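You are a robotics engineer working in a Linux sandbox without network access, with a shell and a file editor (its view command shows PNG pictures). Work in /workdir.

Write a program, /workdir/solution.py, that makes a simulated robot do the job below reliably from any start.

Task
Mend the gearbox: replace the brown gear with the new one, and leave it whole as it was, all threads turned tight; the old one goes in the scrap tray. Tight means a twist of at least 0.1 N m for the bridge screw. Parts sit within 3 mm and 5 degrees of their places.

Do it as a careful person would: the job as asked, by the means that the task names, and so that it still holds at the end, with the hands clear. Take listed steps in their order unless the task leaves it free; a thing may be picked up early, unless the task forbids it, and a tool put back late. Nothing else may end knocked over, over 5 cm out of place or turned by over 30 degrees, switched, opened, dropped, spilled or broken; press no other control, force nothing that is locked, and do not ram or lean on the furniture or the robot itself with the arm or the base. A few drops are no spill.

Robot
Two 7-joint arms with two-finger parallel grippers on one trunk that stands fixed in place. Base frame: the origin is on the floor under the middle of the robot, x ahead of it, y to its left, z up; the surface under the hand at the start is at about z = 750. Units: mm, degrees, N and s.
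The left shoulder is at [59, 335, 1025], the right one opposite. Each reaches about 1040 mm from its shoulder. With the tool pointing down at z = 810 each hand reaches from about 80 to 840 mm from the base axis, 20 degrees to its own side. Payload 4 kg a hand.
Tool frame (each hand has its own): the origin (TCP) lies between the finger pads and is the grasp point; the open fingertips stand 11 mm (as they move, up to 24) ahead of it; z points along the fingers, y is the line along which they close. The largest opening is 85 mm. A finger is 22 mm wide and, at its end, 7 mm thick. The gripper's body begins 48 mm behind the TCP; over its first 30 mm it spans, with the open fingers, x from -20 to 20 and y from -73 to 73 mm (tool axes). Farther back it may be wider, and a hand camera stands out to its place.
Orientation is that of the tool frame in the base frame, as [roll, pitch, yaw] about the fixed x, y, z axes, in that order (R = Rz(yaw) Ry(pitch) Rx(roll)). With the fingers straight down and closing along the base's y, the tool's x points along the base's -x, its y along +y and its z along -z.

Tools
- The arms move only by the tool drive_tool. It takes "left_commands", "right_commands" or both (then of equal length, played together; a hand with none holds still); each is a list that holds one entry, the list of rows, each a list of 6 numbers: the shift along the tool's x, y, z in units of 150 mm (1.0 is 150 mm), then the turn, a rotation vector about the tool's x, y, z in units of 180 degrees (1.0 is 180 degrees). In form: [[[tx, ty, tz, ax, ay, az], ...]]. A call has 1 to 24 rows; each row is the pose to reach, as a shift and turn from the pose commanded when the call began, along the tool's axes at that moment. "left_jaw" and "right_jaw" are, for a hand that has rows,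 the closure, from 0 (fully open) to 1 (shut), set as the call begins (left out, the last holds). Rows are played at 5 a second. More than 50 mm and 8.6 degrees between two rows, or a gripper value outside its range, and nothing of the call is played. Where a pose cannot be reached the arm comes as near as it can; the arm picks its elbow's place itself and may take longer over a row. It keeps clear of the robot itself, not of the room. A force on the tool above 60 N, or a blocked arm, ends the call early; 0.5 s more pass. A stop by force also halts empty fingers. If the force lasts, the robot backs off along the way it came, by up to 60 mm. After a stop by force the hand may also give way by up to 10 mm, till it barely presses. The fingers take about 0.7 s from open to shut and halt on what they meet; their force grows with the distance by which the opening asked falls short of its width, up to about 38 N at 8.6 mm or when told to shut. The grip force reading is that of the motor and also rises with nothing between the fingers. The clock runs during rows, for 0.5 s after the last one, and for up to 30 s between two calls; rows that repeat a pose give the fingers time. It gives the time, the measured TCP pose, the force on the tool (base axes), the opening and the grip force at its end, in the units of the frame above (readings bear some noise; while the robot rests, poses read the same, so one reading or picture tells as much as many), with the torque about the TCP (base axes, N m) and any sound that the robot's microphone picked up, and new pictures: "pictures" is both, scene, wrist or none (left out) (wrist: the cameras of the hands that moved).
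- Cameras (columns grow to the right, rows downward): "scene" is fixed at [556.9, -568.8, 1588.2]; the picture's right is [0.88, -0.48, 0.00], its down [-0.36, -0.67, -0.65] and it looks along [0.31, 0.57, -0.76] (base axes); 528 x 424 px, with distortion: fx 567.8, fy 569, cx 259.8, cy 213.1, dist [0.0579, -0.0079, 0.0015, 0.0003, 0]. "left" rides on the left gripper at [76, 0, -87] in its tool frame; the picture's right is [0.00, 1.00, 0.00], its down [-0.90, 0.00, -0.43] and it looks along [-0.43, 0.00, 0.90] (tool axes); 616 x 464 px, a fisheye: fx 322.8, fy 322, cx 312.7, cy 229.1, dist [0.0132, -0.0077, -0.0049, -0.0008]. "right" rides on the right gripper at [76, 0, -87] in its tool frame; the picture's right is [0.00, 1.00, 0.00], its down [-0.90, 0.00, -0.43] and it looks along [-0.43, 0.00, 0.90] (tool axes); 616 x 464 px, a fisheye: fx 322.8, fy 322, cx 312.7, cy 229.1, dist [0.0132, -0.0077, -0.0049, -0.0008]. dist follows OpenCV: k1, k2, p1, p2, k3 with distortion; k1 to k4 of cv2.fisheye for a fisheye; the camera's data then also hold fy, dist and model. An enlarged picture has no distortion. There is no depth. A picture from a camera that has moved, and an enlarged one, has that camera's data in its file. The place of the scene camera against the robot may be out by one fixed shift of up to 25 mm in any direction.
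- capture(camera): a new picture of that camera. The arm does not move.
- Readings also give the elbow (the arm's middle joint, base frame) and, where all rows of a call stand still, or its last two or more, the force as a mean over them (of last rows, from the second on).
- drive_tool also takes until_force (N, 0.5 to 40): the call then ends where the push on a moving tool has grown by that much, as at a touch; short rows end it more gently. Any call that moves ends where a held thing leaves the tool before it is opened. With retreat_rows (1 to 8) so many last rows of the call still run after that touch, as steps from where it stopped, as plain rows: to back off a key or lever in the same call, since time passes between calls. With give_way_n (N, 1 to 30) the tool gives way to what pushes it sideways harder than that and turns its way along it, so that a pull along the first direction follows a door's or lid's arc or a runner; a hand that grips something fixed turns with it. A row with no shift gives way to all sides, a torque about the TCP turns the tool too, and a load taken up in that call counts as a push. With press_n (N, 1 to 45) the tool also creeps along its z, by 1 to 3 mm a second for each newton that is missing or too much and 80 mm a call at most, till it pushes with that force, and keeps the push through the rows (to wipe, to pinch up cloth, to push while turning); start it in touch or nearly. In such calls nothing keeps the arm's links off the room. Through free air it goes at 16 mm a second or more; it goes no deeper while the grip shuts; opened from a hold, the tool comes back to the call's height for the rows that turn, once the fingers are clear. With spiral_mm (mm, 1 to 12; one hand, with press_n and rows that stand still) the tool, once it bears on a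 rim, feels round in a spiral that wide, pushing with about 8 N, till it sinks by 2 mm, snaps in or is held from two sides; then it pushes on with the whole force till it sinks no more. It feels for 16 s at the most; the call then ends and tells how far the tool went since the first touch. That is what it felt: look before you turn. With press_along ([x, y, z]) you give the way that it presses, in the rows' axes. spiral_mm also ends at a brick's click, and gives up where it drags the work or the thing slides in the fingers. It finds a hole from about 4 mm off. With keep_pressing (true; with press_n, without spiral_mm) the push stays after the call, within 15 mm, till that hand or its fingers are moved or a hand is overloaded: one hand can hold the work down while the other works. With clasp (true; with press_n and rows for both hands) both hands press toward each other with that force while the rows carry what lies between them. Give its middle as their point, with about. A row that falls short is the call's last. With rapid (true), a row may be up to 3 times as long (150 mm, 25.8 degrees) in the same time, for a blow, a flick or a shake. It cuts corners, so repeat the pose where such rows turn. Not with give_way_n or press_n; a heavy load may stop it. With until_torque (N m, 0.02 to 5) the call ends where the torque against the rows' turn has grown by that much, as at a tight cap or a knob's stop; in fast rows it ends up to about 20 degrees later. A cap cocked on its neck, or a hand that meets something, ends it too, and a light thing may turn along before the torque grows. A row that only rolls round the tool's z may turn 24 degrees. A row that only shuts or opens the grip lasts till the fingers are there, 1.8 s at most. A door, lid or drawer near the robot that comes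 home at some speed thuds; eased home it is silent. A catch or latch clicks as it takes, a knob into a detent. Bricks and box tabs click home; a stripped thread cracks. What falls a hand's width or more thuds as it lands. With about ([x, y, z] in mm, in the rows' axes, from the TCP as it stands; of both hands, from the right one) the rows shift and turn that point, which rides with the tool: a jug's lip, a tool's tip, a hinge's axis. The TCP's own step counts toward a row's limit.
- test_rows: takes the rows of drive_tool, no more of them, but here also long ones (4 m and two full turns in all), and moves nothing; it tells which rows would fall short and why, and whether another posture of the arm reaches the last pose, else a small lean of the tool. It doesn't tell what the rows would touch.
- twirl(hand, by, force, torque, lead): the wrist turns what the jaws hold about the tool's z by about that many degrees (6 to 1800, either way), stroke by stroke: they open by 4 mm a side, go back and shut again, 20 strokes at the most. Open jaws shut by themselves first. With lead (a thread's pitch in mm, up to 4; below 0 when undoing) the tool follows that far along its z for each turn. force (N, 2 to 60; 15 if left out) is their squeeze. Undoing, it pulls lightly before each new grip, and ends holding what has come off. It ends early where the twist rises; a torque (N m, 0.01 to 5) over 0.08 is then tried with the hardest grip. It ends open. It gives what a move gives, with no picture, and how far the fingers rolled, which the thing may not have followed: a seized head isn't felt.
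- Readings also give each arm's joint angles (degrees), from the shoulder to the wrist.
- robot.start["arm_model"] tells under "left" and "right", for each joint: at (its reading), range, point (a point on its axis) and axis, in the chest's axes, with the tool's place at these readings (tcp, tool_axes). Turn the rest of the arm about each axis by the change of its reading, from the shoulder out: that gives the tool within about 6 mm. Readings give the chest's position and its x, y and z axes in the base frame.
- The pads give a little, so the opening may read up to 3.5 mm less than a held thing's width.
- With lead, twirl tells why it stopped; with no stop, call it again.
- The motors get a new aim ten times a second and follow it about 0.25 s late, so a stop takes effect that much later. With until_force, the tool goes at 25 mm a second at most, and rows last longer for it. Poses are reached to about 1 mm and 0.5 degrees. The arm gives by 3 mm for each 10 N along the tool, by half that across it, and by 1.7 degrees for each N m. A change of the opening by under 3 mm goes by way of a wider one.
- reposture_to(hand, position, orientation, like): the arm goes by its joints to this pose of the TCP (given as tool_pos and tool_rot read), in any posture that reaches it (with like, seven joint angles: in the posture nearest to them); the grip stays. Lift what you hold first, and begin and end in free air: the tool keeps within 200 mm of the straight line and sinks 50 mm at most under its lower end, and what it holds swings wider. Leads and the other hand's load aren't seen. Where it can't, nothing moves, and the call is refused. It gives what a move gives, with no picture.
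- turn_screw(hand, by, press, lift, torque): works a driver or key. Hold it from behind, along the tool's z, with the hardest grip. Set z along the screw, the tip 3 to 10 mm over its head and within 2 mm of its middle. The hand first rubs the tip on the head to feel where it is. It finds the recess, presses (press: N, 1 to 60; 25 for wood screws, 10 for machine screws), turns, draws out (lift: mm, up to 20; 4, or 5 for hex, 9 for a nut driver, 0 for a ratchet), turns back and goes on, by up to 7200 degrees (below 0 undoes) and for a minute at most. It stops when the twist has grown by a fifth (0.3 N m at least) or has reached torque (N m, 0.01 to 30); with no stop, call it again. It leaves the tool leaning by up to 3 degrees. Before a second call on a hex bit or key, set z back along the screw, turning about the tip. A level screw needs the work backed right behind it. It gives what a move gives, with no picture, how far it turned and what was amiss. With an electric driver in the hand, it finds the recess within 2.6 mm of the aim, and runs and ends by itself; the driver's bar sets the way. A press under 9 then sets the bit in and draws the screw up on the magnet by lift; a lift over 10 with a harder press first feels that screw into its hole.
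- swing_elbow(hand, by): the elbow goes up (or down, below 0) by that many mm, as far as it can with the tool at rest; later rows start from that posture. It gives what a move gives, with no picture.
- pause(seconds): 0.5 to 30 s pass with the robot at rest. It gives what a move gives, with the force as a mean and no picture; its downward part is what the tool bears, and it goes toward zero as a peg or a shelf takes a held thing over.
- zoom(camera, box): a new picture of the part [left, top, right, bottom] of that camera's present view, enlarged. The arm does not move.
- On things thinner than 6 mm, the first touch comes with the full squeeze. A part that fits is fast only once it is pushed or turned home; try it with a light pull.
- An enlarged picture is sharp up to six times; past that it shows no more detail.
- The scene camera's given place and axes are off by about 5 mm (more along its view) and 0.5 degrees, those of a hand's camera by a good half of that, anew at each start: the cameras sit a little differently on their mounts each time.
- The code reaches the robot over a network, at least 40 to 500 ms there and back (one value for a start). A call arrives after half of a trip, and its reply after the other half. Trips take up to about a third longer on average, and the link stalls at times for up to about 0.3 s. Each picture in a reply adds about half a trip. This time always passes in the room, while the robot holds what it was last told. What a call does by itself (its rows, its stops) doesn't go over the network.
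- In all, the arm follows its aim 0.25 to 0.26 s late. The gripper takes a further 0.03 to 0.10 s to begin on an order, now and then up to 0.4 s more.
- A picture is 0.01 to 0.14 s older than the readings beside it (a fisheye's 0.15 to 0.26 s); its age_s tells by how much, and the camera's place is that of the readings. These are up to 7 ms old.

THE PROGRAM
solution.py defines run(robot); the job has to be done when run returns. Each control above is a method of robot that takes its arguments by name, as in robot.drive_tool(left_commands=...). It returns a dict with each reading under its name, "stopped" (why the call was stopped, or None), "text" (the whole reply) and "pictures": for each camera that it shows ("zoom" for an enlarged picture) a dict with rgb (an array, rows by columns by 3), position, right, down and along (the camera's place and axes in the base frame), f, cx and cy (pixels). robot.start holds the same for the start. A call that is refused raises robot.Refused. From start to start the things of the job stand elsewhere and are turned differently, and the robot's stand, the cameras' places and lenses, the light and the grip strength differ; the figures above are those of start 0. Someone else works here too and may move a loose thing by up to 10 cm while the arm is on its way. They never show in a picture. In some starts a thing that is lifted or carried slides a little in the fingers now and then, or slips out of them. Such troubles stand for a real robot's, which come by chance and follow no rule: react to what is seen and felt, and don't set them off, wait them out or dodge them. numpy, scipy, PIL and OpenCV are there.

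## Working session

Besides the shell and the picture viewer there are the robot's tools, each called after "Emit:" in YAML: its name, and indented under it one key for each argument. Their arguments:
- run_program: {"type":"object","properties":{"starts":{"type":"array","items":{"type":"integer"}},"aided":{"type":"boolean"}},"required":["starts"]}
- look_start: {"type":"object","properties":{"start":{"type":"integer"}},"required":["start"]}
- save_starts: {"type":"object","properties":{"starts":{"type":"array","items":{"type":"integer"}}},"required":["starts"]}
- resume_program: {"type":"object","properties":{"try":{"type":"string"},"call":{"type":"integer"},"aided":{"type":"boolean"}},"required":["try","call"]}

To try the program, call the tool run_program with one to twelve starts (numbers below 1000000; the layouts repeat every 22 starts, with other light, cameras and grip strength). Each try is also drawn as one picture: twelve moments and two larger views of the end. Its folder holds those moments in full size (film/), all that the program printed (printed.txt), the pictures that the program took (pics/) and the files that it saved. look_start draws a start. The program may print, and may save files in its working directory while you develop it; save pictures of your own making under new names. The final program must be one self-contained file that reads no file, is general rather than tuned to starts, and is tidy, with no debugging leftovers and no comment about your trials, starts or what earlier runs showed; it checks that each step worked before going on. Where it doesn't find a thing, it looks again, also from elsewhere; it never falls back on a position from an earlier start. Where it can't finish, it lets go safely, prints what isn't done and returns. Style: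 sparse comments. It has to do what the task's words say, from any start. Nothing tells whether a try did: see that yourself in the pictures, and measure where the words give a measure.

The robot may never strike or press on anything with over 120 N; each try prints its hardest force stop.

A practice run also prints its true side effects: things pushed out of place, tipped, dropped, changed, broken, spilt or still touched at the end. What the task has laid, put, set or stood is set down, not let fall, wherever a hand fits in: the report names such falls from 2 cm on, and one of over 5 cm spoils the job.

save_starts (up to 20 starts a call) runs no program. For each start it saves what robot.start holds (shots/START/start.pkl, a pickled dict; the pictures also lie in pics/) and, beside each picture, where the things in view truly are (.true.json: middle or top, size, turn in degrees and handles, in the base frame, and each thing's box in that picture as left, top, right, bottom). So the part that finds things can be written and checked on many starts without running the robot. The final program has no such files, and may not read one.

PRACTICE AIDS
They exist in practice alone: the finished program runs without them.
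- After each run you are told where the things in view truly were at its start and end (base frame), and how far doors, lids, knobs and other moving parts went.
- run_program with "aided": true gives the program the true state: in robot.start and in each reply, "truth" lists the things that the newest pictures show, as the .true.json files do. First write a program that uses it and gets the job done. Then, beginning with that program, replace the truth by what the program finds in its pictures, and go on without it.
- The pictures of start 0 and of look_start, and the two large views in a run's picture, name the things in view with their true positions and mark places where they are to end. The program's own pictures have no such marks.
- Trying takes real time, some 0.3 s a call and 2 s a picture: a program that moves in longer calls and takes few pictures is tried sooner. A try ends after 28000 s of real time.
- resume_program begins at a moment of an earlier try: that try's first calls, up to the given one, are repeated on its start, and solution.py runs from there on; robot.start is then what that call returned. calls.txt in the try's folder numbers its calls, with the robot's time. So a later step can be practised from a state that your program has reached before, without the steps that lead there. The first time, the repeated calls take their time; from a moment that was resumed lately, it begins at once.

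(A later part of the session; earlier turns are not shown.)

View /workdir/v/scenes0.png

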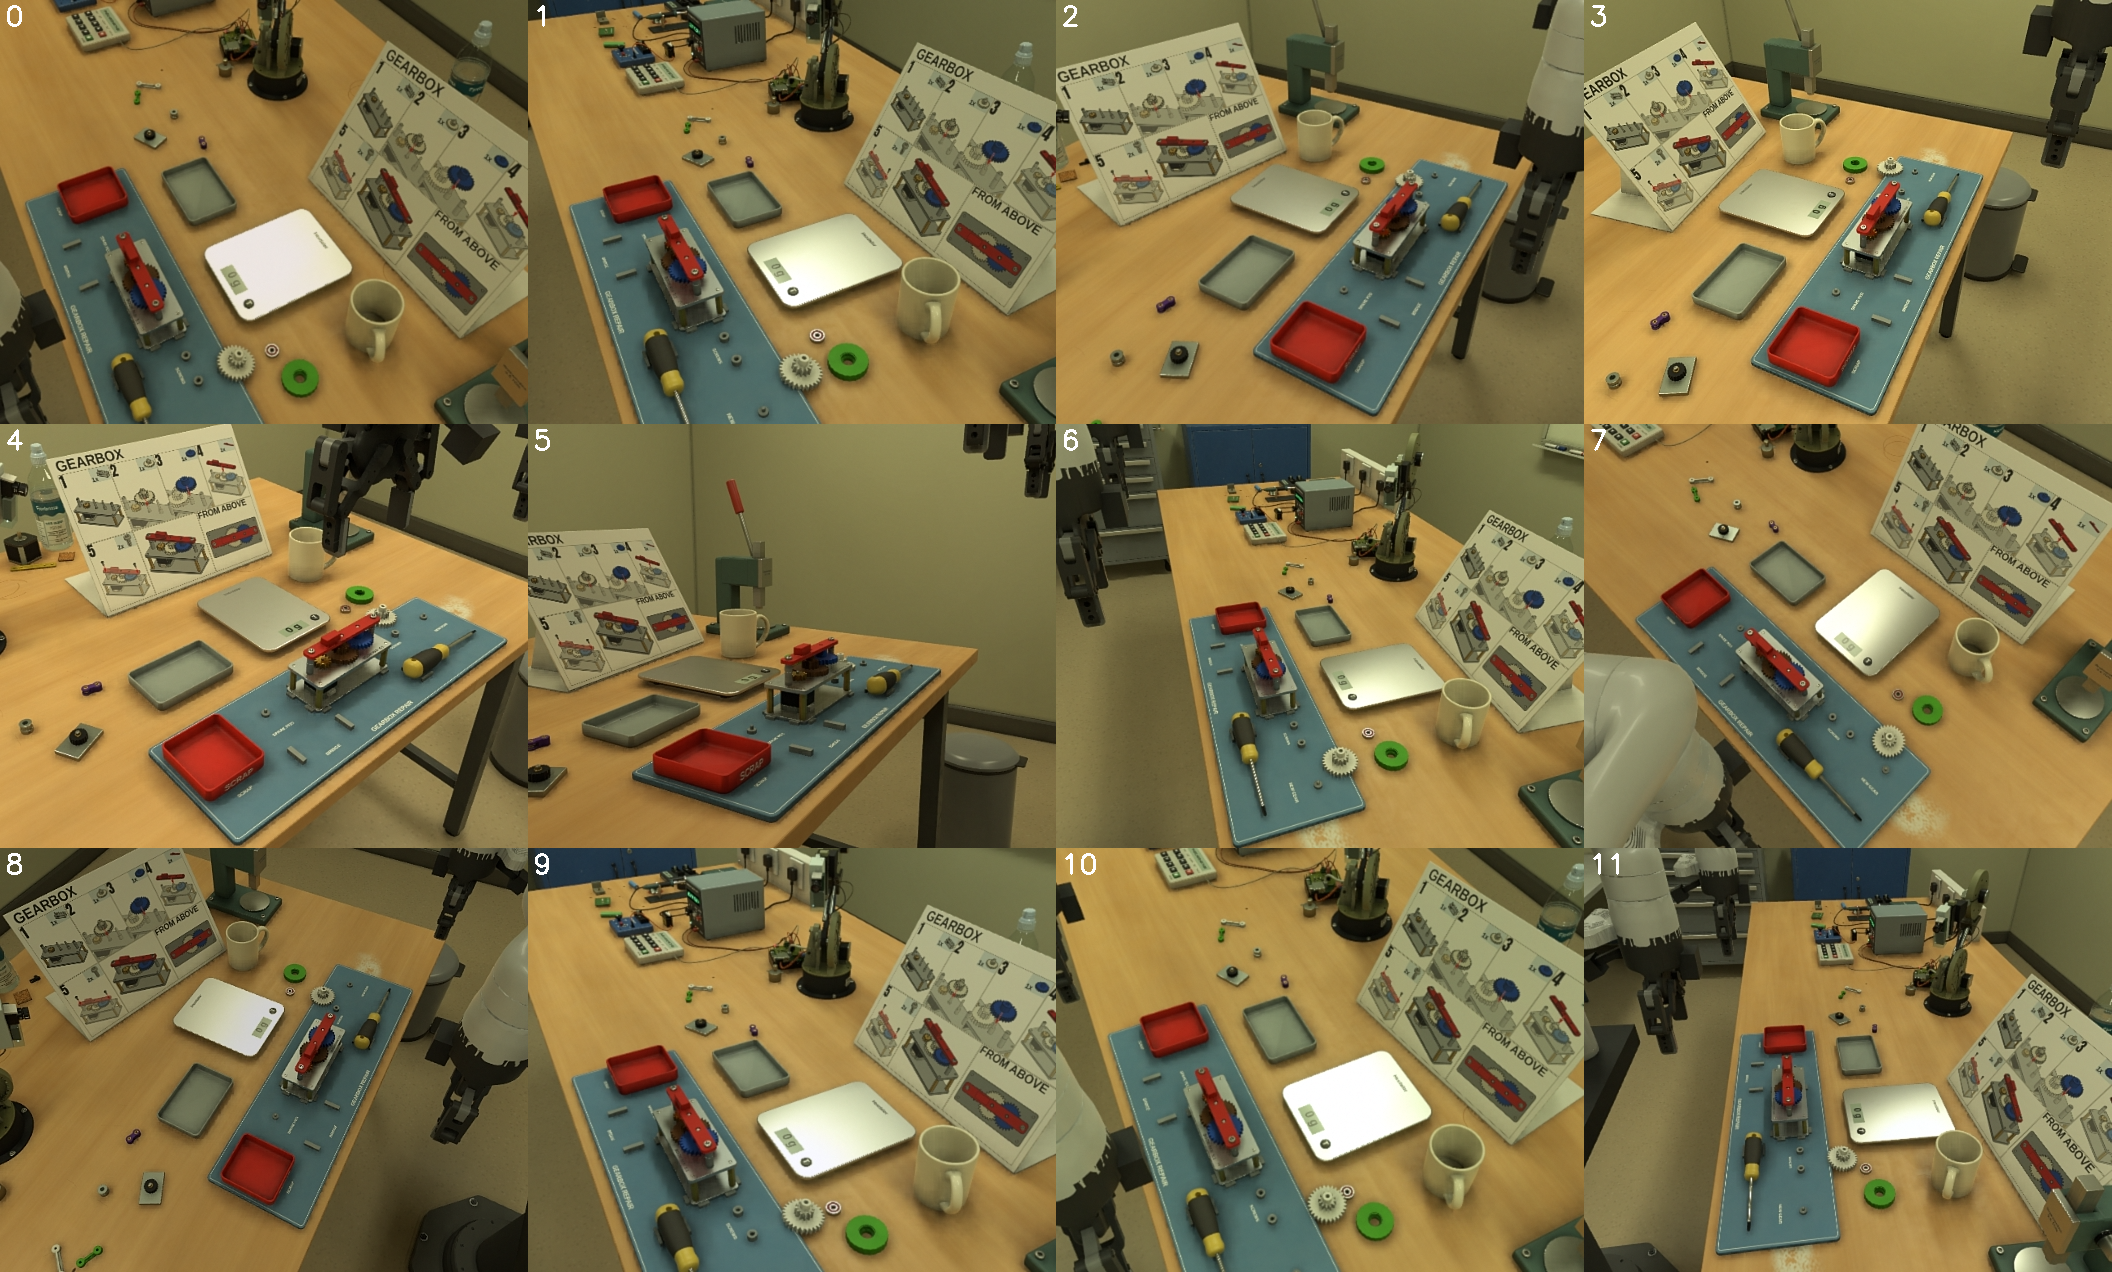

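View /workdir/v/scenes1.png

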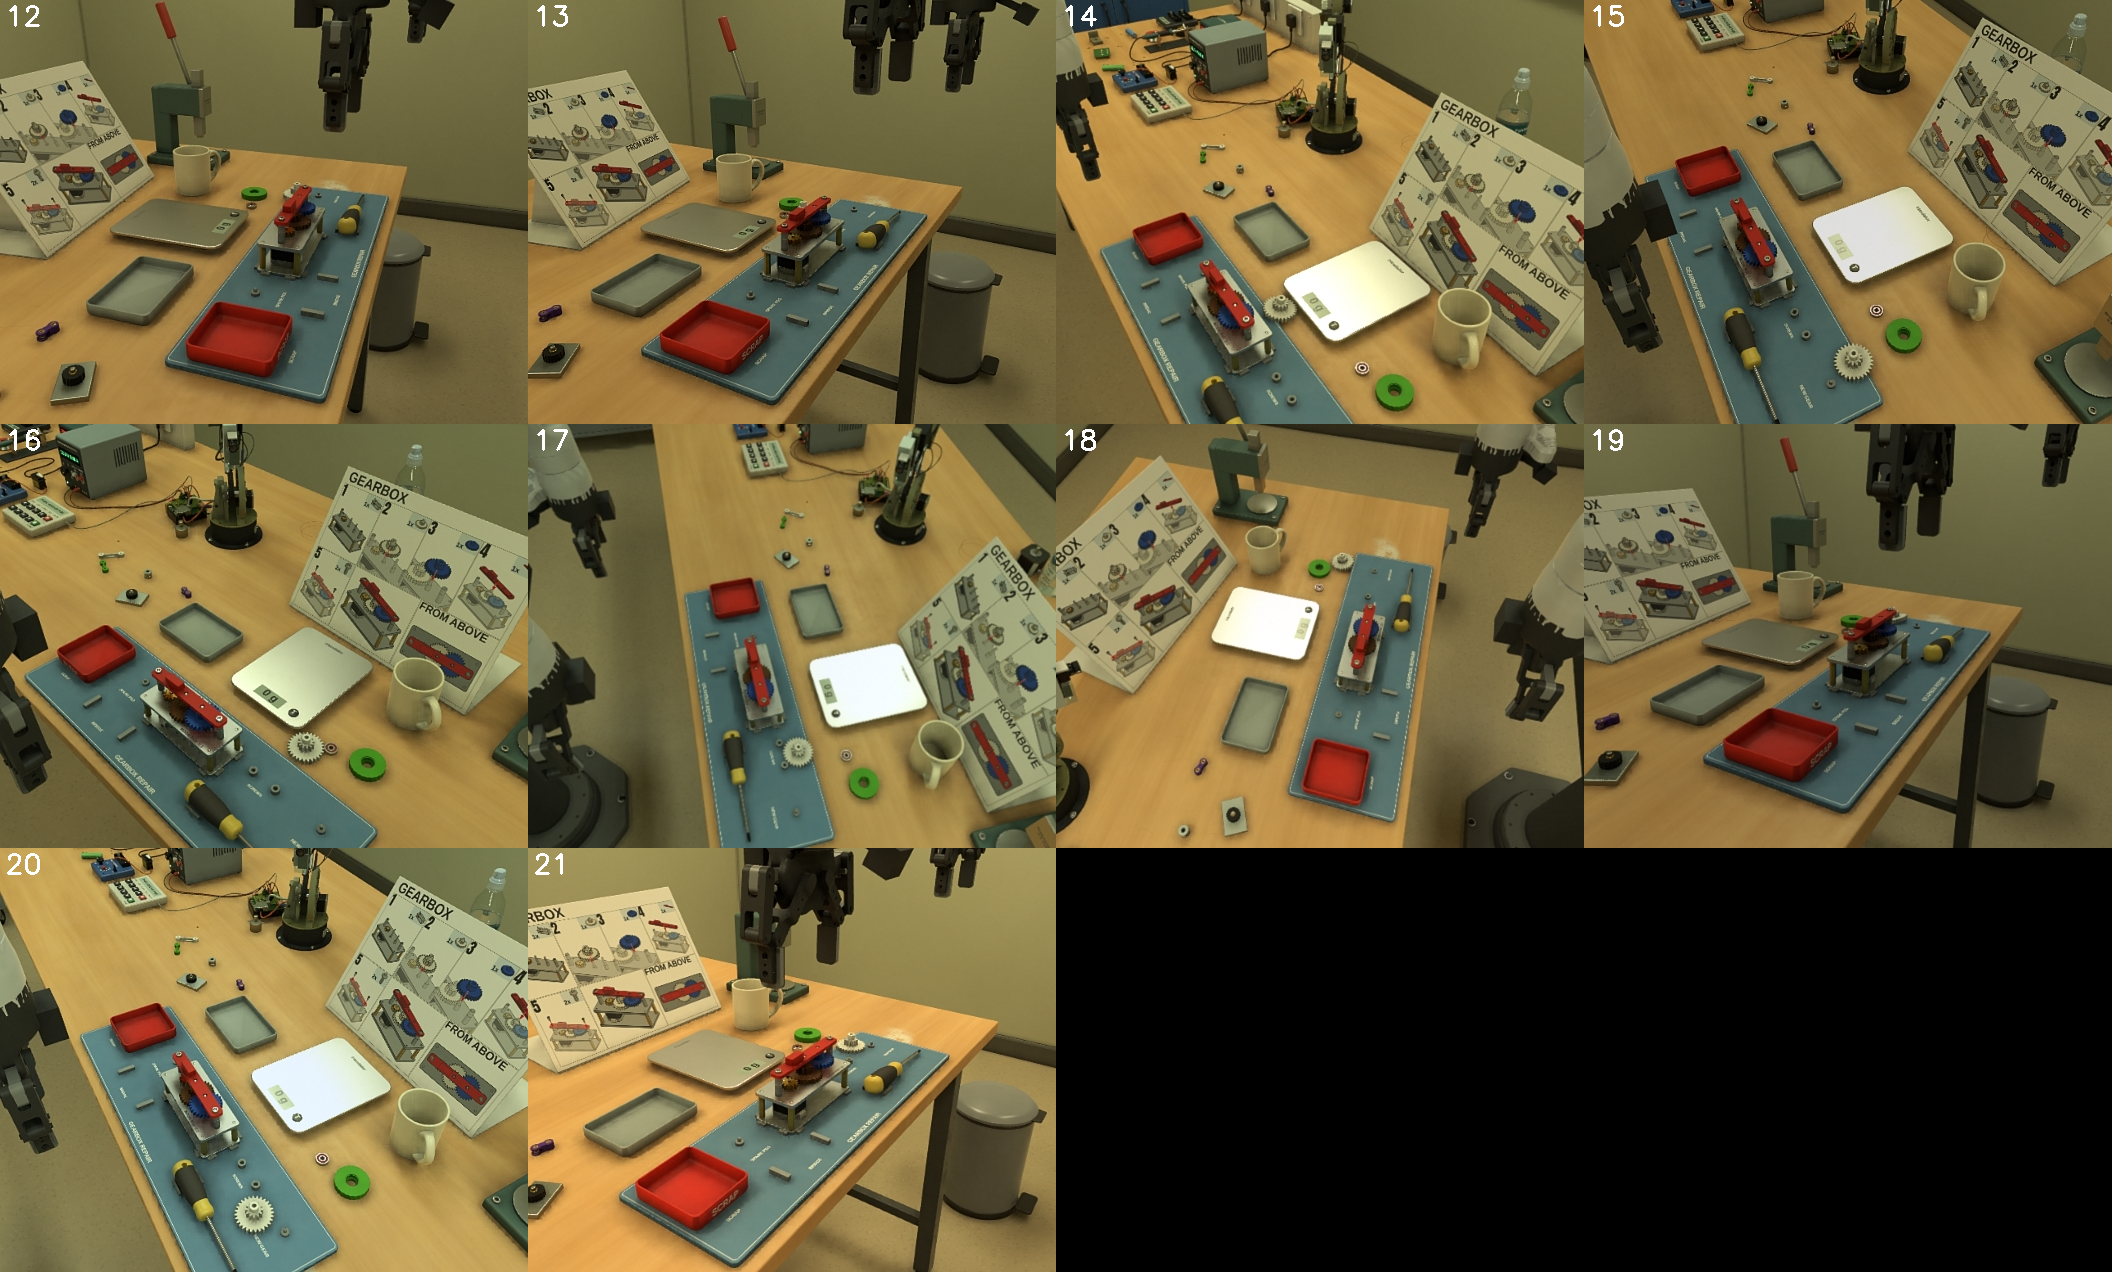

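```bash
cd /workdir; cat > tools_ls.py <<'E'
import json,glob,pickle,numpy as np,cv2
for s in range(22):
    T={}
    for c in ['scene','left','right']:
        for t in json.load(open(f'shots/{s}/pics/000_{c}.true.json'))['things']:
            T[t['name']]=t
    d=pickle.load(open(f'shots/{s}/start.pkl','rb'))
    b=np.array(T['red bearing bridge']['centre'])
    g=T.get('new gear')
    print(s,b,T['red bearing bridge']['yaw'],T['brown gear']['yaw'],T['blue output gear']['yaw'], g and (np.array(g['centre'])-[b[0],b[1],0],g['tilt'],g['yaw'],g['foot_top_z']), d['left_tool_pos'],d['right_tool_pos'],d['left_tool_rot'],d['right_tool_rot'])
E
python3 tools_ls.py
cat > lib0.py <<'E'
import numpy as np, cv2, pickle
from scipy.spatial.transform import Rotation as Rot
def R_of(rpy): return Rot.from_euler('xyz',rpy,degrees=True).as_matrix()
def down(yaw=0,pitch=0):
    return Rot.from_euler('z',yaw,degrees=True).as_matrix()@Rot.from_euler('y',pitch,degrees=True).as_matrix()@np.diag([-1.,1,-1])
class Arm:
    def __init__(s,robot,hand):
        s.r=robot; s.h=hand; s.last=robot.start
        s.p=np.array(robot.start[hand+'_tool_pos'],float); s.R=R_of(robot.start[hand+'_tool_rot'])
    def go(s,p,R=None,jaw=None,step=40,**k):
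        p=np.array(p,float); R=s.R if R is None else R
        while True:
            d=s.R.T@(p-s.p); w=Rot.from_matrix(s.R.T@R).as_rotvec(degrees=True)
            n=int(max(1,np.ceil(np.linalg.norm(d)/step),np.ceil(np.linalg.norm(w)/8)))
            m=min(n,24)
            rows=[list(d*i/n/150)+list(w*i/n/180) for i in range(1,m+1)]
            a={s.h+'_commands':[rows]}
            if jaw is not None: a[s.h+'_jaw']=jaw
            s.last=s.r.drive_tool(**a,**k)
            s.p=s.p+s.R@d*m/n; s.R=s.R@Rot.from_rotvec(w*m/n,degrees=True).as_matrix()
            if m==n or s.last['stopped']: return s.last
E
cat lib0.py > solution.py; cat >> solution.py <<'E'
def run(robot):
    L=Arm(robot,'left'); R=Arm(robot,'right')
    print(robot.zoom(camera='scene',box=[300,30,528,340])['text'])
    robot.zoom(camera='scene',box=[330,60,450,160])
    robot.zoom(camera='scene',box=[400,90,528,200])
    robot.zoom(camera='scene',box=[310,140,440,250])
    robot.zoom(camera='scene',box=[90,220,200,350])
    print(R.go([646,-22,960],down(0,0),pictures='both')['text'])
    print(robot.zoom(camera='right',box=[200,150,420,320])['text'])
    print(R.go([620,-22,920],down(0,25),pictures='wrist')['text'])
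    print(R.go([560,-22,900],down(0,-20),pictures='wrist')['text'])
    print(robot.zoom(camera='right',box=[180,120,440,320])['text'])
    print(R.go([660,-200,900],down(0,0),pictures='wrist')['text'])
    print(R.go([660,140,900],down(0,0),pictures='wrist')['text'])
E
```

```text
0 [646. -22. 852.] -90.0 84.0 3.0 (array([  82., -172.,  772.]), 14, 78.0, [748.0, 795.0]) [482.2, 250.6, 1070.9] [481.1, -252.6, 1042.1] [-180.0, 0.0, -180.0] [-180.0, 0.0, 180.0]
1 [646. -22. 852.] -90.0 84.0 3.0 (array([  89., -226.,  770.]), 11, 31.0, [748.0, 793.0]) [437.2, 142.4, 1048.1] [404.8, -218.7, 1091.9] [180.0, 0.0, 180.0] [180.0, 0.1, 180.0]
2 [696.  78. 852.] -90.0 84.0 3.0 (array([  53., -208.,  773.]), 0, -104.0, [758.0, 788.0]) [457.4, 293.4, 1019.0] [524.0, -143.7, 1022.1] [-180.0, 0.0, 180.0] [179.9, 0.0, 180.0]
3 [696. -22. 852.] -90.0 84.0 3.0 (array([  72., -249.,  773.]), 0, 95.0, [758.0, 788.0]) [440.0, 133.4, 1124.9] [427.1, -170.6, 1112.8] [-179.9, 0.0, -180.0] [-180.0, 0.0, 180.0]
4 [596. -72. 852.] -90.0 84.0 3.0 (array([  67., -196.,  773.]), 0, -57.0, [758.0, 788.0]) [448.6, 100.8, 1125.9] [456.0, -296.0, 1043.2] [180.0, 0.0, 180.0] [-180.0, 0.0, 179.9]
5 [696.  28. 852.] -90.0 84.0 3.0 (array([  46., -214.,  773.]), 0, -4.0, [758.0, 788.0]) [428.0, 167.9, 1126.3] [419.4, -188.6, 1090.7] [-179.9, 0.1, -180.0] [179.9, 0.1, 180.0]
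6 [646. -22. 852.] -90.0 84.0 3.0 (array([  65., -229.,  773.]), 0, -68.0, [758.0, 788.0]) [441.6, 128.6, 1106.2] [413.8, -200.7, 1090.9] [-180.0, 0.0, -180.0] [-180.0, 0.0, 180.0]
7 [696. -72. 852.] -90.0 84.0 3.0 (array([  57., -229.,  773.]), 0, 21.0, [758.0, 788.0]) [442.4, 125.0, 1059.3] [470.2, -272.4, 1035.8] [-180.0, 0.0, -180.0] [-180.0, 0.1, 180.0]
8 [646.  28. 852.] -90.0 84.0 3.0 (array([  60., -194.,  773.]), 0, 171.0, [758.0, 788.0]) [403.5, 220.9, 1096.1] [503.1, -205.0, 1034.9] [180.0, 0.1, -180.0] [-180.0, 0.0, -180.0]
9 [696.  78. 852.] -90.0 84.0 3.0 (array([  95., -173.,  770.]), 10, 6.0, [749.0, 790.0]) [511.4, 362.8, 1019.4] [451.7, -84.0, 1074.4] [180.0, 0.1, -180.0] [180.0, 0.0, 180.0]
10 [646.  28. 852.] -90.0 84.0 3.0 (array([ 101., -185.,  773.]), 1, -3.0, [757.0, 788.0]) [508.7, 191.1, 1035.7] [491.8, -232.0, 1065.3] [180.0, 0.0, -180.0] [-180.0, 0.1, 179.9]
11 [596.  28. 852.] -90.0 84.0 3.0 (array([  98., -151.,  769.]), 9, -54.0, [748.0, 791.0]) [494.0, 226.4, 1065.6] [443.1, -122.6, 1072.4] [-180.0, 0.0, -180.0] [-180.0, 0.0, 180.0]
12 [596.  28. 852.] -90.0 84.0 3.0 (array([  61., -248.,  773.]), 0, 36.0, [758.0, 788.0]) [488.5, 238.3, 1051.8] [442.4, -125.2, 1102.4] [-180.0, 0.0, 180.0] [180.0, 0.0, -180.0]
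13 [ 646. -122.  852.] -90.0 84.0 3.0 (array([ 103., -197.,  769.]), 8, -136.0, [748.0, 790.0]) [443.0, 123.0, 1107.0] [458.1, -291.8, 1050.5] [-180.0, 0.0, 180.0] [-180.0, 0.0, -180.0]
14 [646. -72. 852.] -90.0 84.0 3.0 (array([ 92.,  -5., 770.]), 10, -162.0, [748.0, 791.0]) [526.9, 133.1, 1023.2] [393.7, -238.2, 1117.2] [-180.0, 0.0, -180.0] [179.9, 0.1, 179.9]
15 [646. -22. 852.] -90.0 84.0 3.0 (array([  61., -245.,  773.]), 0, 25.0, [758.0, 788.0]) [420.8, 185.5, 1095.9] [472.2, -268.8, 1077.8] [-180.0, 0.0, -180.0] [-180.0, 0.0, 179.9]
16 [696. -72. 852.] -90.0 84.0 3.0 (array([ 112., -148.,  765.]), 0, 139.0, [750.0, 780.0]) [439.6, 134.7, 1060.8] [410.1, -208.2, 1097.7] [-180.0, 0.0, -180.0] [-180.0, 0.0, -180.0]
17 [ 696. -122.  852.] -90.0 84.0 3.0 (array([  48., -152.,  773.]), 0, 32.0, [758.0, 788.0]) [452.5, 81.1, 1026.0] [443.6, -313.9, 1102.0] [180.0, 0.0, 180.0] [-180.0, 0.0, 180.0]
18 [646. -72. 852.] -90.0 84.0 3.0 (array([ 102., -274.,  769.]), 8, -115.0, [748.0, 790.0]) [437.0, 143.6, 1123.8] [495.8, -223.1, 1065.4] [180.0, 0.0, -180.0] [180.0, 0.1, 179.9]
19 [646. -22. 852.] -90.0 84.0 3.0 (array([  80., -283.,  772.]), 15, 95.0, [749.0, 795.0]) [487.2, 241.0, 1039.6] [422.8, -180.5, 1069.3] [-180.0, 0.0, 180.0] [179.9, 0.1, -180.0]
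20 [ 696. -122.  852.] -90.0 84.0 3.0 (array([ -10., -214.,  773.]), 0, 0.0, [758.0, 788.0]) [451.3, 86.9, 1046.7] [466.8, -278.6, 1074.6] [180.0, 0.0, 180.0] [-180.0, 0.0, 179.9]
21 [596.  78. 852.] -90.0 84.0 3.0 (array([  47., -232.,  773.]), 0, -161.0, [758.0, 788.0]) [451.7, 302.4, 1075.6] [451.7, -86.3, 1096.0] [-180.0, 0.1, -180.0] [-180.0, 0.0, 180.0]
```

Emit:
run_program:
  starts: [0]
  aided: true

```text
start 0: the program ran to its end; ended at 15 s after 12 calls; force stops 0; side effects: none; picture: runs/003_start0/film.png
truly, at the start (base frame, mm): new gear middle [728.0, -194.0, 772.0], turned 78.0 degrees; blue output gear middle [646.0, -56.0, 832.0], turned 3.0 degrees; red bearing bridge middle [646.0, -22.0, 852.0], turned -90.0 degrees; bridge screw middle [646.0, 50.0, 844.0], turned -90.0 degrees; bridge screw middle [646.0, -94.0, 844.0], turned -90.0 degrees; brown gear middle [646.0, -18.0, 827.0], turned 84.0 degrees; drive scrap top [640.0, 242.0, 762.0], turned -90.0 degrees; yellow cross screwdriver middle [572.0, -210.0, 773.0], turned -90.0 degrees; scrap tray middle [640.0, 242.0, 770.0], turned -90.0 degrees; gearbox frame middle [646.0, -22.0, 803.0], turned -90.0 degrees; repair board middle [620.0, -20.0, 759.0], turned -90.0 degrees; ball bearing middle [785.0, -200.0, 753.0], turned -90.0 degrees; tight bore of the green idler wheel middle [800.0, -260.0, 758.0], slid to 0.0 (shut 0.0, open 5.0); green idler wheel middle [800.0, -260.0, 756.0], turned -90.0 degrees; parts scale tare button middle [789.0, -115.0, 769.0], slid to -0.0 (shut 0.0, open 2.0)
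truly, at the end (base frame, mm): new gear middle [728.0, -194.0, 772.0], turned 78.0 degrees; blue output gear middle [646.0, -56.0, 832.0], turned 3.0 degrees; red bearing bridge middle [646.0, -22.0, 852.0], turned -90.0 degrees; bridge screw middle [646.0, 50.0, 844.0], turned -90.0 degrees; bridge screw middle [646.0, -94.0, 844.0], turned -90.0 degrees; brown gear middle [646.0, -18.0, 827.0], turned 84.0 degrees; drive scrap top [640.0, 242.0, 762.0], turned -90.0 degrees; gearbox frame middle [646.0, -22.0, 803.0], turned -90.0 degrees; scrap tray middle [640.0, 242.0, 770.0], turned -90.0 degrees; parts tray middle [825.0, 165.0, 760.0], turned -90.0 degrees; repair board middle [620.0, -20.0, 759.0], turned -90.0 degrees; thumb nut middle [800.0, 360.0, 764.0], turned -63.0 degrees; parts scale tare button middle [789.0, -115.0, 769.0], slid to -0.0 (shut 0.0, open 2.0); clamp plate middle [800.0, 360.0, 762.0], turned -63.0 degrees; small purple finger knuckle middle [892.0, 292.0, 756.0], turned -102.0 degrees; parts scale middle [875.0, -60.0, 759.0], turned -90.0 degrees
truly, parts that move: tight bore of the green idler wheel slides from 0 (shut) to 5 (open) mm: 0 at the start, 0 to 0 on the way, 0 at the end; parts scale tare button slides from 0 (shut) to 2 (open) mm: -0 at the start, -0 to -0 on the way, -0 at the end
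], [0.0, 1.0, 0.0], [0.0, 0.0, 1.0]]
time_s: 9.2
left_tool_pos: [482.3, 250.5, 1070.8]
left_tool_rot: [-180.0, -0.1, -180.0]
left_ft_force: [0.6, -0.9, 0.1]
left_ft_torque: [0.0, -0.02, 0.0]
left_finger_gap: 85.3
left_grip_force: 0.0
left_joint angles: [-6.2, 18.2, -23.6, 81.6, 7.3, 81.7, 162.6]
left_elbow: [189.6, 349.5, 1425.8]
right_tool_pos: [583.2, -22.5, 908.0]
right_tool_rot: [179.9, 34.9, 179.7]
right_ft_force: [-0.5, -0.4, 0.5]
right_ft_torque: [-0.01, -0.01, 0.02]
right_finger_gap: 85.3
right_grip_force: 0.0
right_joint angles: [28.6, 35.4, -19.6, 98.6, 64.7, 37.9, 87.5]
right_elbow: [277.0, -219.1, 1369.9]
right joints allow a turn about the tool's z of: [360.0, -90.0]
chest position: [0.0, -0.1, 1024.7]
chest axes: [[1.0, 0.0, 0.0], [0.0, 1.0, 0.0], [0.0, 0.0, 1.0]]
2.15 times; it has an f, cx and cy of its own
time_s: 11.8
left_tool_pos: [482.2, 250.6, 1071.0]
left_tool_rot: [-180.0, 0.0, -180.0]
left_ft_force: [-0.2, 0.1, -0.4]
left_ft_torque: [0.01, 0.01, 0.03]
left_finger_gap: 85.3
left_grip_force: 0.1
left_joint angles: [-6.3, 18.1, -23.6, 81.7, 7.3, 81.7, 162.6]
left_elbow: [185.3, 349.0, 1423.2]
right_tool_pos: [678.1, -198.1, 934.9]
right_tool_rot: [179.4, 14.8, -179.8]
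right_ft_force: [0.4, 1.5, 0.5]
right_ft_torque: [-0.1, -0.01, -0.01]
right_finger_gap: 85.3
right_grip_force: 0.1
right_joint angles: [-6.2, 44.5, -38.7, 72.5, 35.9, 59.6, 144.2]
right_elbow: [349.3, -369.9, 1327.3]
right joints allow a turn about the tool's z of: [360.0, -40.0]
chest position: [0.0, 0.1, 1024.7]
chest axes: [[1.0, 0.0, 0.0], [0.0, 1.0, -0.0001], [0.0, 0.0001, 1.0]]
time_s: 15.0
left_tool_pos: [482.2, 250.8, 1070.8]
left_tool_rot: [-180.0, 0.0, -180.0]
left_ft_force: [0.0, -0.9, -0.1]
left_ft_torque: [0.01, 0.04, -0.03]
left_finger_gap: 85.3
left_grip_force: 0.1
left_joint angles: [-6.3, 18.2, -23.6, 81.7, 7.3, 81.7, 162.7]
left_elbow: [185.3, 349.0, 1423.2]
right_tool_pos: [676.9, 129.8, 934.1]
right_tool_rot: [179.7, 15.1, -180.0]
right_ft_force: [-0.4, 0.2, -0.6]
right_ft_torque: [-0.02, 0.0, -0.01]
right_finger_gap: 85.3
right_grip_force: 0.1
right_joint angles: [40.3, 73.6, -29.8, 1.1, 39.3, 93.6, 140.8]
right_elbow: [370.5, -73.2, 1147.8]
right hand out of reach, approached as far as the arm can: row 9 (row 9: joint 4 at its end (1 is at the shoulder); short by 10.0 mm and 0.0 degrees)
right joints allow a turn about the tool's z of: [310.0, -30.0]
chest position: [0.0, -0.0, 1024.7]
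chest axes: [[1.0, 0.0, 0.0], [0.0, 1.0, 0.0], [0.0, 0.0, 1.0]]
```

```bash
cd /workdir; ls runs/003_start0 runs/003_start0/*/; grep -v '^left\|^chest' runs/003_start0/printed.txt | head -60; cut -c1-300 runs/003_start0/calls.txt
```

```text
runs/003_start0:
calls.txt
film
film.png
pics
printed.txt
solution.py

runs/003_start0/film/:
00_0s.png
01_0s.png
02_4s.png
03_4s.png
04_4s.png
05_10s.png
06_10s.png
07_15s.png
08_15s.png
09_15s.png
10_15s.png
11_15s.png

runs/003_start0/pics/:
000_left.json
000_left.png
000_right.json
000_right.png
000_scene.json
000_scene.png
001_zoom.json
001_zoom.png
002_zoom.json
002_zoom.png
003_zoom.json
003_zoom.png
004_zoom.json
004_zoom.png
005_zoom.json
005_zoom.png
006_right.json
006_right.png
006_scene.json
006_scene.png
007_zoom.json
007_zoom.png
008_right.json
008_right.png
009_right.json
009_right.png
010_zoom.json
010_zoom.png
012_right.json
012_right.png
013_right.json
013_right.png
1.38 times; it has an f, cx and cy of its own
time_s: 4.3
right_tool_pos: [645.8, -22.8, 962.0]
right_tool_rot: [-179.9, -0.1, 180.0]
right_ft_force: [0.2, 0.0, 1.4]
right_ft_torque: [-0.01, 0.05, 0.0]
right_finger_gap: 85.3
right_grip_force: 0.0
right_joint angles: [18.2, 60.2, -43.1, 31.3, 36.6, 95.6, 140.9]
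right_elbow: [406.2, -226.1, 1237.8]
right joints allow a turn about the tool's z of: [330.0, -40.0]
2.62 times; it has an f, cx and cy of its own
time_s: 6.3
right_tool_pos: [635.6, -22.7, 943.8]
right_tool_rot: [179.7, -10.1, 179.9]
right_ft_force: [-0.1, -0.2, -0.8]
right_ft_torque: [-0.03, -0.01, -0.01]
right_finger_gap: 85.3
right_grip_force: 0.2
right_joint angles: [25.4, 72.3, -41.4, 2.1, 35.7, 114.9, 151.1]
right_elbow: [425.7, -165.0, 1157.6]
right hand out of reach, approached as far as the arm can: row 2 (row 2: joint 4 at its end (1 is at the shoulder); short by 4.0 mm and 2.0 degrees)
right joints allow a turn about the tool's z of: [320.0, -20.0]
time_s: 9.2
right_tool_pos: [583.2, -22.5, 908.0]
right_tool_rot: [179.9, 34.9, 179.7]
right_ft_force: [-0.5, -0.4, 0.5]
right_ft_torque: [-0.01, -0.01, 0.02]
right_finger_gap: 85.3
right_grip_force: 0.0
right_joint angles: [28.6, 35.4, -19.6, 98.6, 64.7, 37.9, 87.5]
right_elbow: [277.0, -219.1, 1369.9]
right joints allow a turn about the tool's z of: [360.0, -90.0]
2.15 times; it has an f, cx and cy of its own
time_s: 11.8
right_tool_pos: [678.1, -198.1, 934.9]
right_tool_rot: [179.4, 14.8, -179.8]
right_ft_force: [0.4, 1.5, 0.5]
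right_ft_torque: [-0.1, -0.01, -0.01]
right_finger_gap: 85.3
right_grip_force: 0.1
right_joint angles: [-6.2, 44.5, -38.7, 72.5, 35.9, 59.6, 144.2]
right_elbow: [349.3, -369.9, 1327.3]
right joints allow a turn about the tool's z of: [360.0, -40.0]
time_s: 15.0
right_tool_pos: [676.9, 129.8, 934.1]
right_tool_rot: [179.7, 15.1, -180.0]
right_ft_force: [-0.4, 0.2, -0.6]
right_ft_torque: [-0.02, 0.0, -0.01]
right_finger_gap: 85.3
right_grip_force: 0.1
right_joint angles: [40.3, 73.6, -29.8, 1.1, 39.3, 93.6, 140.8]
right_elbow: [370.5, -73.2, 1147.8]
right hand out of reach, approached as far as the arm can: row 9 (row 9: joint 4 at its end (1 is at the shoulder); short by 10.0 mm and 0.0 degrees)
right joints allow a turn about the tool's z of: [310.0, -30.0]
1 0.2 s zoom
2 0.6 s zoom
3 1.0 s zoom
4 1.4 s zoom
5 1.8 s zoom
6 4.3 s drive_tool
7 4.8 s zoom
8 6.3 s drive_tool
9 9.2 s drive_tool
10 9.6 s zoom
11 11.8 s drive_tool
12 15.0 s drive_tool
```

View /workdir/runs/003_start0/film.png

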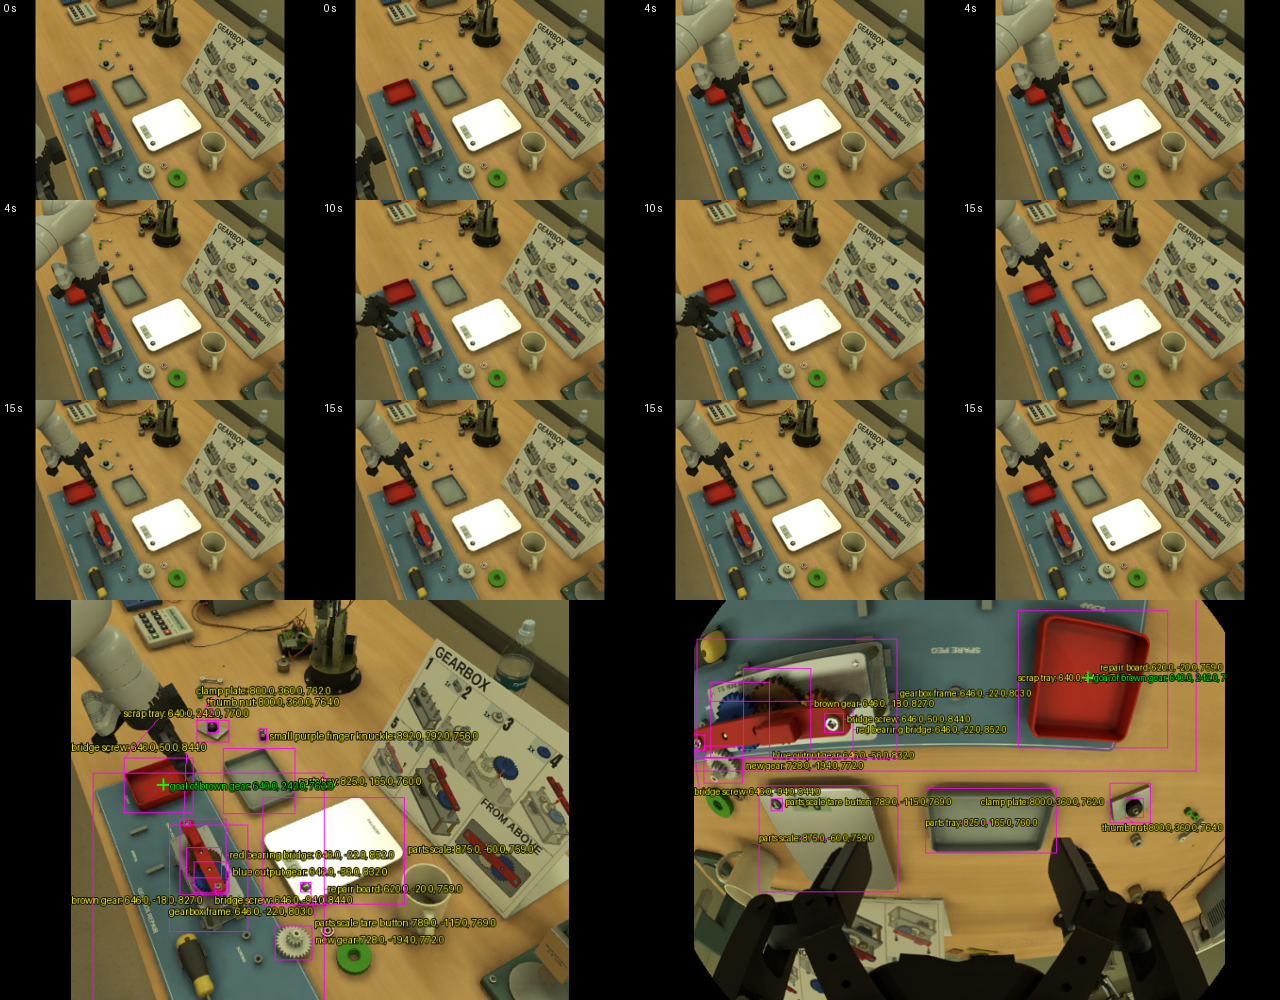

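```bash
cd /workdir; cat > mont.py <<'E'
import sys,cv2,numpy as np,glob,os
def mont(files,out,cols=3,w=616,h=464):
    ims=[]
    for f in files:
        im=cv2.imread(f); s=min(w/im.shape[1],h/im.shape[0])
        im=cv2.resize(im,None,fx=s,fy=s,interpolation=cv2.INTER_AREA if s<1 else cv2.INTER_CUBIC)
        c=np.zeros((h,w,3),np.uint8); c[:im.shape[0],:im.shape[1]]=im[:h,:w]
        cv2.putText(c,os.path.basename(f)[:-4],(4,16),0,0.5,(0,255,255),1); ims.append(c)
    while len(ims)%cols: ims.append(ims[0]*0)
    cv2.imwrite(out,np.vstack([np.hstack(ims[i:i+cols]) for i in range(0,len(ims),cols)]))
if __name__=='__main__':
    a=sys.argv[1:]; cols=3; w,h=616,464
    if a[0].startswith('-c'): cols=int(a.pop(0)[2:])
    if a[0].startswith('-w'): w=int(a.pop(0)[2:]); h=int(w*464/616)
    mont(a[1:],a[0],cols,w,h)
E
P=runs/003_start0/pics; python3 mont.py v/a.png $P/00[1-5]_zoom.png $P/006_right.png $P/007_zoom.png $P/009_right.png $P/010_zoom.png $P/012_right.png $P/008_right.png; cat $P/010_zoom.json; python3 -c "
import cv2,glob
for f in sorted(glob.glob('$P/*zoom.png')): print(cv2.imread(f).shape)"
```

```text
{"position": [470.3, -21.6, 935.9], "right": [0.0019, 1.0, -0.0001], "down": [0.4937, -0.0009, 0.8696], "along": [0.8696, -0.0018, -0.4937], "f": 695.3, "cx": 315.1, "cy": 330.8, "age_s": 0.241}(425, 528, 3)
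(425, 528, 3)
(425, 528, 3)
(425, 528, 3)
(425, 528, 3)
(616, 616, 3)
(616, 616, 3)
```

View /workdir/v/a.png

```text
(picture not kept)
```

```bash
cd /workdir; cat > lib0.py <<'E'
import numpy as np, cv2, pickle
from scipy.spatial.transform import Rotation as Rot
np.set_printoptions(precision=2,suppress=True,linewidth=200)
def R_of(rpy): return Rot.from_euler('xyz',rpy,degrees=True).as_matrix()
def down(yaw=0,pitch=0):
    return Rot.from_euler('z',yaw,degrees=True).as_matrix()@Rot.from_euler('y',pitch,degrees=True).as_matrix()@np.diag([-1.,1,-1])
STD=('time_s','left_','right_','chest')
class Arm:
    def __init__(s,robot,hand):
        s.r=robot; s.h=hand; s.take(robot.start,None)
    def take(s,r,tag=''):
        s.last=r; h=s.h
        s.p=np.array(r[h+'_tool_pos'],float); s.R=R_of(r[h+'_tool_rot'])
        s.F=np.array(r[h+'_ft_force']); s.T=np.array(r[h+'_ft_torque']); s.gap=r[h+'_finger_gap']; s.q=np.array(r[h+'_joint angles'])
        if tag is not None:
            ex=[l for l in r['text'].split('\n') if not l.startswith(STD)]
            print(f"{r['time_s']:6.1f} {h[0]} {tag:8s}",s.p,r[h+'_tool_rot'],'F',s.F,'T',s.T,'gap',s.gap,r[h+'_grip_force'],'q4,7',s.q[[3,6]],r['stopped'] or '',ex or '')
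        return r
    def rows(s,rows,jaw=None,tag='rows',**k):
        a={s.h+'_commands':[[list(map(float,np.r_[np.array(r[:3])/150,np.array(r[3:])/180])) for r in rows]]}
        if jaw is not None: a[s.h+'_jaw']=jaw
        return s.take(s.r.drive_tool(**a,**k),tag)
    def go(s,p,R=None,jaw=None,step=40,tag='go',**k):
        p=np.array(p,float); R=s.R if R is None else R
        for _ in range(4):
            d=s.R.T@(p-s.p); w=Rot.from_matrix(s.R.T@R).as_rotvec(degrees=True)
            n=int(max(1,np.ceil(np.linalg.norm(d)/step),np.ceil(np.linalg.norm(w)/8)))
            m=min(n,24)
            s.rows([np.r_[d,w]*i/n for i in range(1,m+1)],jaw,tag,**k)
            if m==n or s.last['stopped']: return s.last
    def fine(s,p,R=None,jaw=None,n=2,**k):
        R=s.R if R is None else R
        s.go(p,R,jaw,**k)
        for _ in range(n):
            if np.linalg.norm(s.p-p)<0.25: break
            s.go(p,R)
    def jaw(s,gap,n=1,**k): return s.rows([[0]*6]*n,float(np.clip(1-gap/85,0,1)),'jaw',**k)
    def still(s,n=4): return s.rows([[0]*6]*n,None,'still')
    def twirl(s,**k): return s.take(s.r.twirl(hand=s.h,**k),'twirl')
def truth(r,*names):
    for t in r.get('truth',[]):
        if any(n in t['name'] for n in names): print('   TRUE',t['name'],t.get('centre'),t.get('yaw'),t.get('tilt'),t.get('foot_top_z'))
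E
cat lib0.py > solution.py; cat >> solution.py <<'E'
def run(robot):
    A=Arm(robot,'right')
    A.fine([646,-94,900],down(-90),jaw=1-19/85)
    A.fine([646,-94,880],down(-90))
    A.go([646,-94,868],step=1,until_force=3)
    A.still()
    A.rows([[0,0,-0.8,0,0,0]])
    A.still()
    robot.capture(camera='right'); robot.zoom(camera='right',box=[250,250,376,376])
    A.jaw(0,3)
    robot.zoom(camera='right',box=[250,250,376,376])
    for a in [-2,-2,-2,-4,-4,-6,-10]:
        A.rows([[0,0,0,0,0,a]]*4)
    r=robot.capture(camera='scene'); print(type(r.get('truth'))); truth(r,'screw','bridge','frame')
    A.jaw(19)
    A.twirl(by=-720,force=38,lead=-0.8)
    r=robot.capture(camera='scene'); truth(r,'screw','bridge','frame')
    robot.zoom(camera='right',box=[250,250,376,376])
E
```

```text
(no output)
```

Emit:
run_program:
  starts: [0]
  aided: true

```text
start 0: the program ran to its end; ended at 102 s after 26 calls; force stops 0; side effects: none; picture: runs/004_start0/film.png
truly, at the start (base frame, mm): new gear middle [728.0, -194.0, 772.0], turned 78.0 degrees; blue output gear middle [646.0, -56.0, 832.0], turned 3.0 degrees; red bearing bridge middle [646.0, -22.0, 852.0], turned -90.0 degrees; bridge screw middle [646.0, 50.0, 844.0], turned -90.0 degrees; bridge screw middle [646.0, -94.0, 844.0], turned -90.0 degrees; brown gear middle [646.0, -18.0, 827.0], turned 84.0 degrees; drive scrap top [640.0, 242.0, 762.0], turned -90.0 degrees; yellow cross screwdriver middle [572.0, -210.0, 773.0], turned -90.0 degrees; scrap tray middle [640.0, 242.0, 770.0], turned -90.0 degrees; gearbox frame middle [646.0, -22.0, 803.0], turned -90.0 degrees; repair board middle [620.0, -20.0, 759.0], turned -90.0 degrees; ball bearing middle [785.0, -200.0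, 753.0], turned -90.0 degrees; tight bore of the green idler wheel middle [800.0, -260.0, 758.0], slid to 0.0 (shut 0.0, open 5.0); green idler wheel middle [800.0, -260.0, 756.0], turned -90.0 degrees; parts scale tare button middle [789.0, -115.0, 769.0], slid to -0.0 (shut 0.0, open 2.0)
truly, at the end (base frame, mm): new gear middle [728.0, -194.0, 772.0], turned 78.0 degrees; blue output gear middle [646.0, -56.0, 832.0], turned 3.0 degrees; red bearing bridge middle [646.0, -22.0, 852.0], turned -90.0 degrees; bridge screw middle [646.0, 50.0, 844.0], turned -90.0 degrees; bridge screw middle [646.0, -94.0, 847.0], turned -61.0 degrees; brown gear middle [646.0, -18.0, 827.0], turned 84.0 degrees; drive scrap top [640.0, 242.0, 762.0], turned -90.0 degrees; gearbox frame middle [646.0, -22.0, 803.0], turned -90.0 degrees; repair board middle [620.0, -20.0, 759.0], turned -90.0 degrees; yellow cross screwdriver middle [572.0, -210.0, 773.0], turned -90.0 degrees; parts scale tare button middle [789.0, -115.0, 769.0], slid to -0.0 (shut 0.0, open 2.0); ball bearing middle [785.0, -200.0, 753.0], turned -90.0 degrees; tight bore of the green idler wheel middle [800.0, -260.0, 758.0], slid to 0.0 (shut 0.0, open 5.0); green idler wheel middle [800.0, -260.0, 756.0], turned -90.0 degrees; parts scale middle [875.0, -60.0, 759.0], turned -90.0 degrees; parts tray middle [825.0, 165.0, 760.0], turned -90.0 degrees
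truly, parts that move: tight bore of the green idler wheel slides from 0 (shut) to 5 (open) mm: 0 at the start, 0 to 0 on the way, 0 at the end; parts scale tare button slides from 0 (shut) to 2 (open) mm: -0 at the start, -0 to -0 on the way, -0 at the end
60.0, -130.0]"]
  19.8 r rows     [646.5 -94.  873.3] [-179.7, 0.2, 92.1] F [-2.1  0.7  0. ] T [0.02 0.01 0.01] gap 10.4 38.0 q4,7 [54.5 59.1]  ["right joints allow a turn about the tool's z of: [260.0, -130.0]"]
  21.4 r rows     [646.6 -94.  873.3] [-179.6, 0.1, 94.1] F [-2.2  0.8 -0.4] T [ 0.04  0.02 -0.02] gap 10.4 38.0 q4,7 [54.3 61. ]  ["right joints allow a turn about the tool's z of: [270.0, -130.0]"]
  22.9 r rows     [646.7 -94.  873.4] [-179.6, 0.2, 95.9] F [-2.2  0.5  0.2] T [-0.03  0.01  0.03] gap 10.4 37.4 q4,7 [54.3 62.6]  ["right joints allow a turn about the tool's z of: [270.0, -120.0]"]
  24.5 r rows     [646.9 -94.  873.5] [-179.5, 0.1, 100.3] F [-3.3  0.6  0.7] T [0.08 0.03 0.03] gap 10.4 38.5 q4,7 [54.  66.7]  ["right joints allow a turn about the tool's z of: [270.0, -120.0]"]
  26.1 r rows     [647.  -94.  873.5] [-179.6, 0.3, 104.3] F [-3.4 -0.3  0.3] T [-0.03  0.07 -0.02] gap 10.4 38.0 q4,7 [54.  70.3]  ["right joints allow a turn about the tool's z of: [280.0, -120.0]"]
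  27.6 r rows     [647.  -94.1 873.6] [-179.6, 0.1, 110.1] F [-4.  -0.7 -0.1] T [-0.02  0.07  0.01] gap 10.4 37.6 q4,7 [54.1 75.6]  ["right joints allow a turn about the tool's z of: [280.0, -110.0]"]
  29.2 r rows     [646.7 -94.1 873.5] [-179.8, 0.1, 120.0] F [-1.1  0.6  0.1] T [-0.04  0.    0.04] gap 10.4 37.7 q4,7 [54.5 84.6]  ["right joints allow a turn about the tool's z of: [290.0, -100.0]"]
<class 'list'>
   TRUE red bearing bridge [646.0, -22.0, 852.0] -90.0 0 [843.0, 861.0]
   TRUE bridge screw [646.0, 50.0, 844.0] -90.0 0 [836.0, 853.0]
   TRUE bridge screw [647.0, -94.0, 845.0] -60.0 0 [836.0, 853.0]
   TRUE gearbox frame [646.0, -22.0, 803.0] -90.0 0 [758.0, 848.0]
   TRUE yellow cross screwdriver [572.0, -210.0, 773.0] -90.0 0 [758.0, 789.0]
  30.8 r jaw      [647.2 -94.2 874. ] [-179.7, 0.1, 120.0] F [ 0.5  0.3 -0.6] T [ 0.   -0.03  0.01] gap 19.4 0.1 q4,7 [54.2 84.6]  ["right joints allow a turn about the tool's z of: [290.0, -100.0]"]
 100.8 r twirl    [646.9 -95.1 876.1] [-179.8, -0.1, 119.6] F [-0.5 -0.3  1. ] T [-0.03  0.02  0.01] gap 17.5 0.1 q4,7 [54.5 87. ]  ['fingers rolled: -720.0', 'strokes: 5']
   TRUE red bearing bridge [646.0, -22.0, 852.0] -90.0 0 [843.0, 861.0]
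   TRUE bridge screw [646.0, 50.0, 844.0] -90.0 0 [836.0, 853.0]
   TRUE bridge screw [646.0, -94.0, 847.0] -61.0 0 [838.0, 855.0]
   TRUE gearbox frame [646.0, -22.0, 803.0] -90.0 0 [758.0, 848.0]
   TRUE yellow cross screwdriver [572.0, -210.0, 773.0] -90.0 0 [758.0, 789.0]
```

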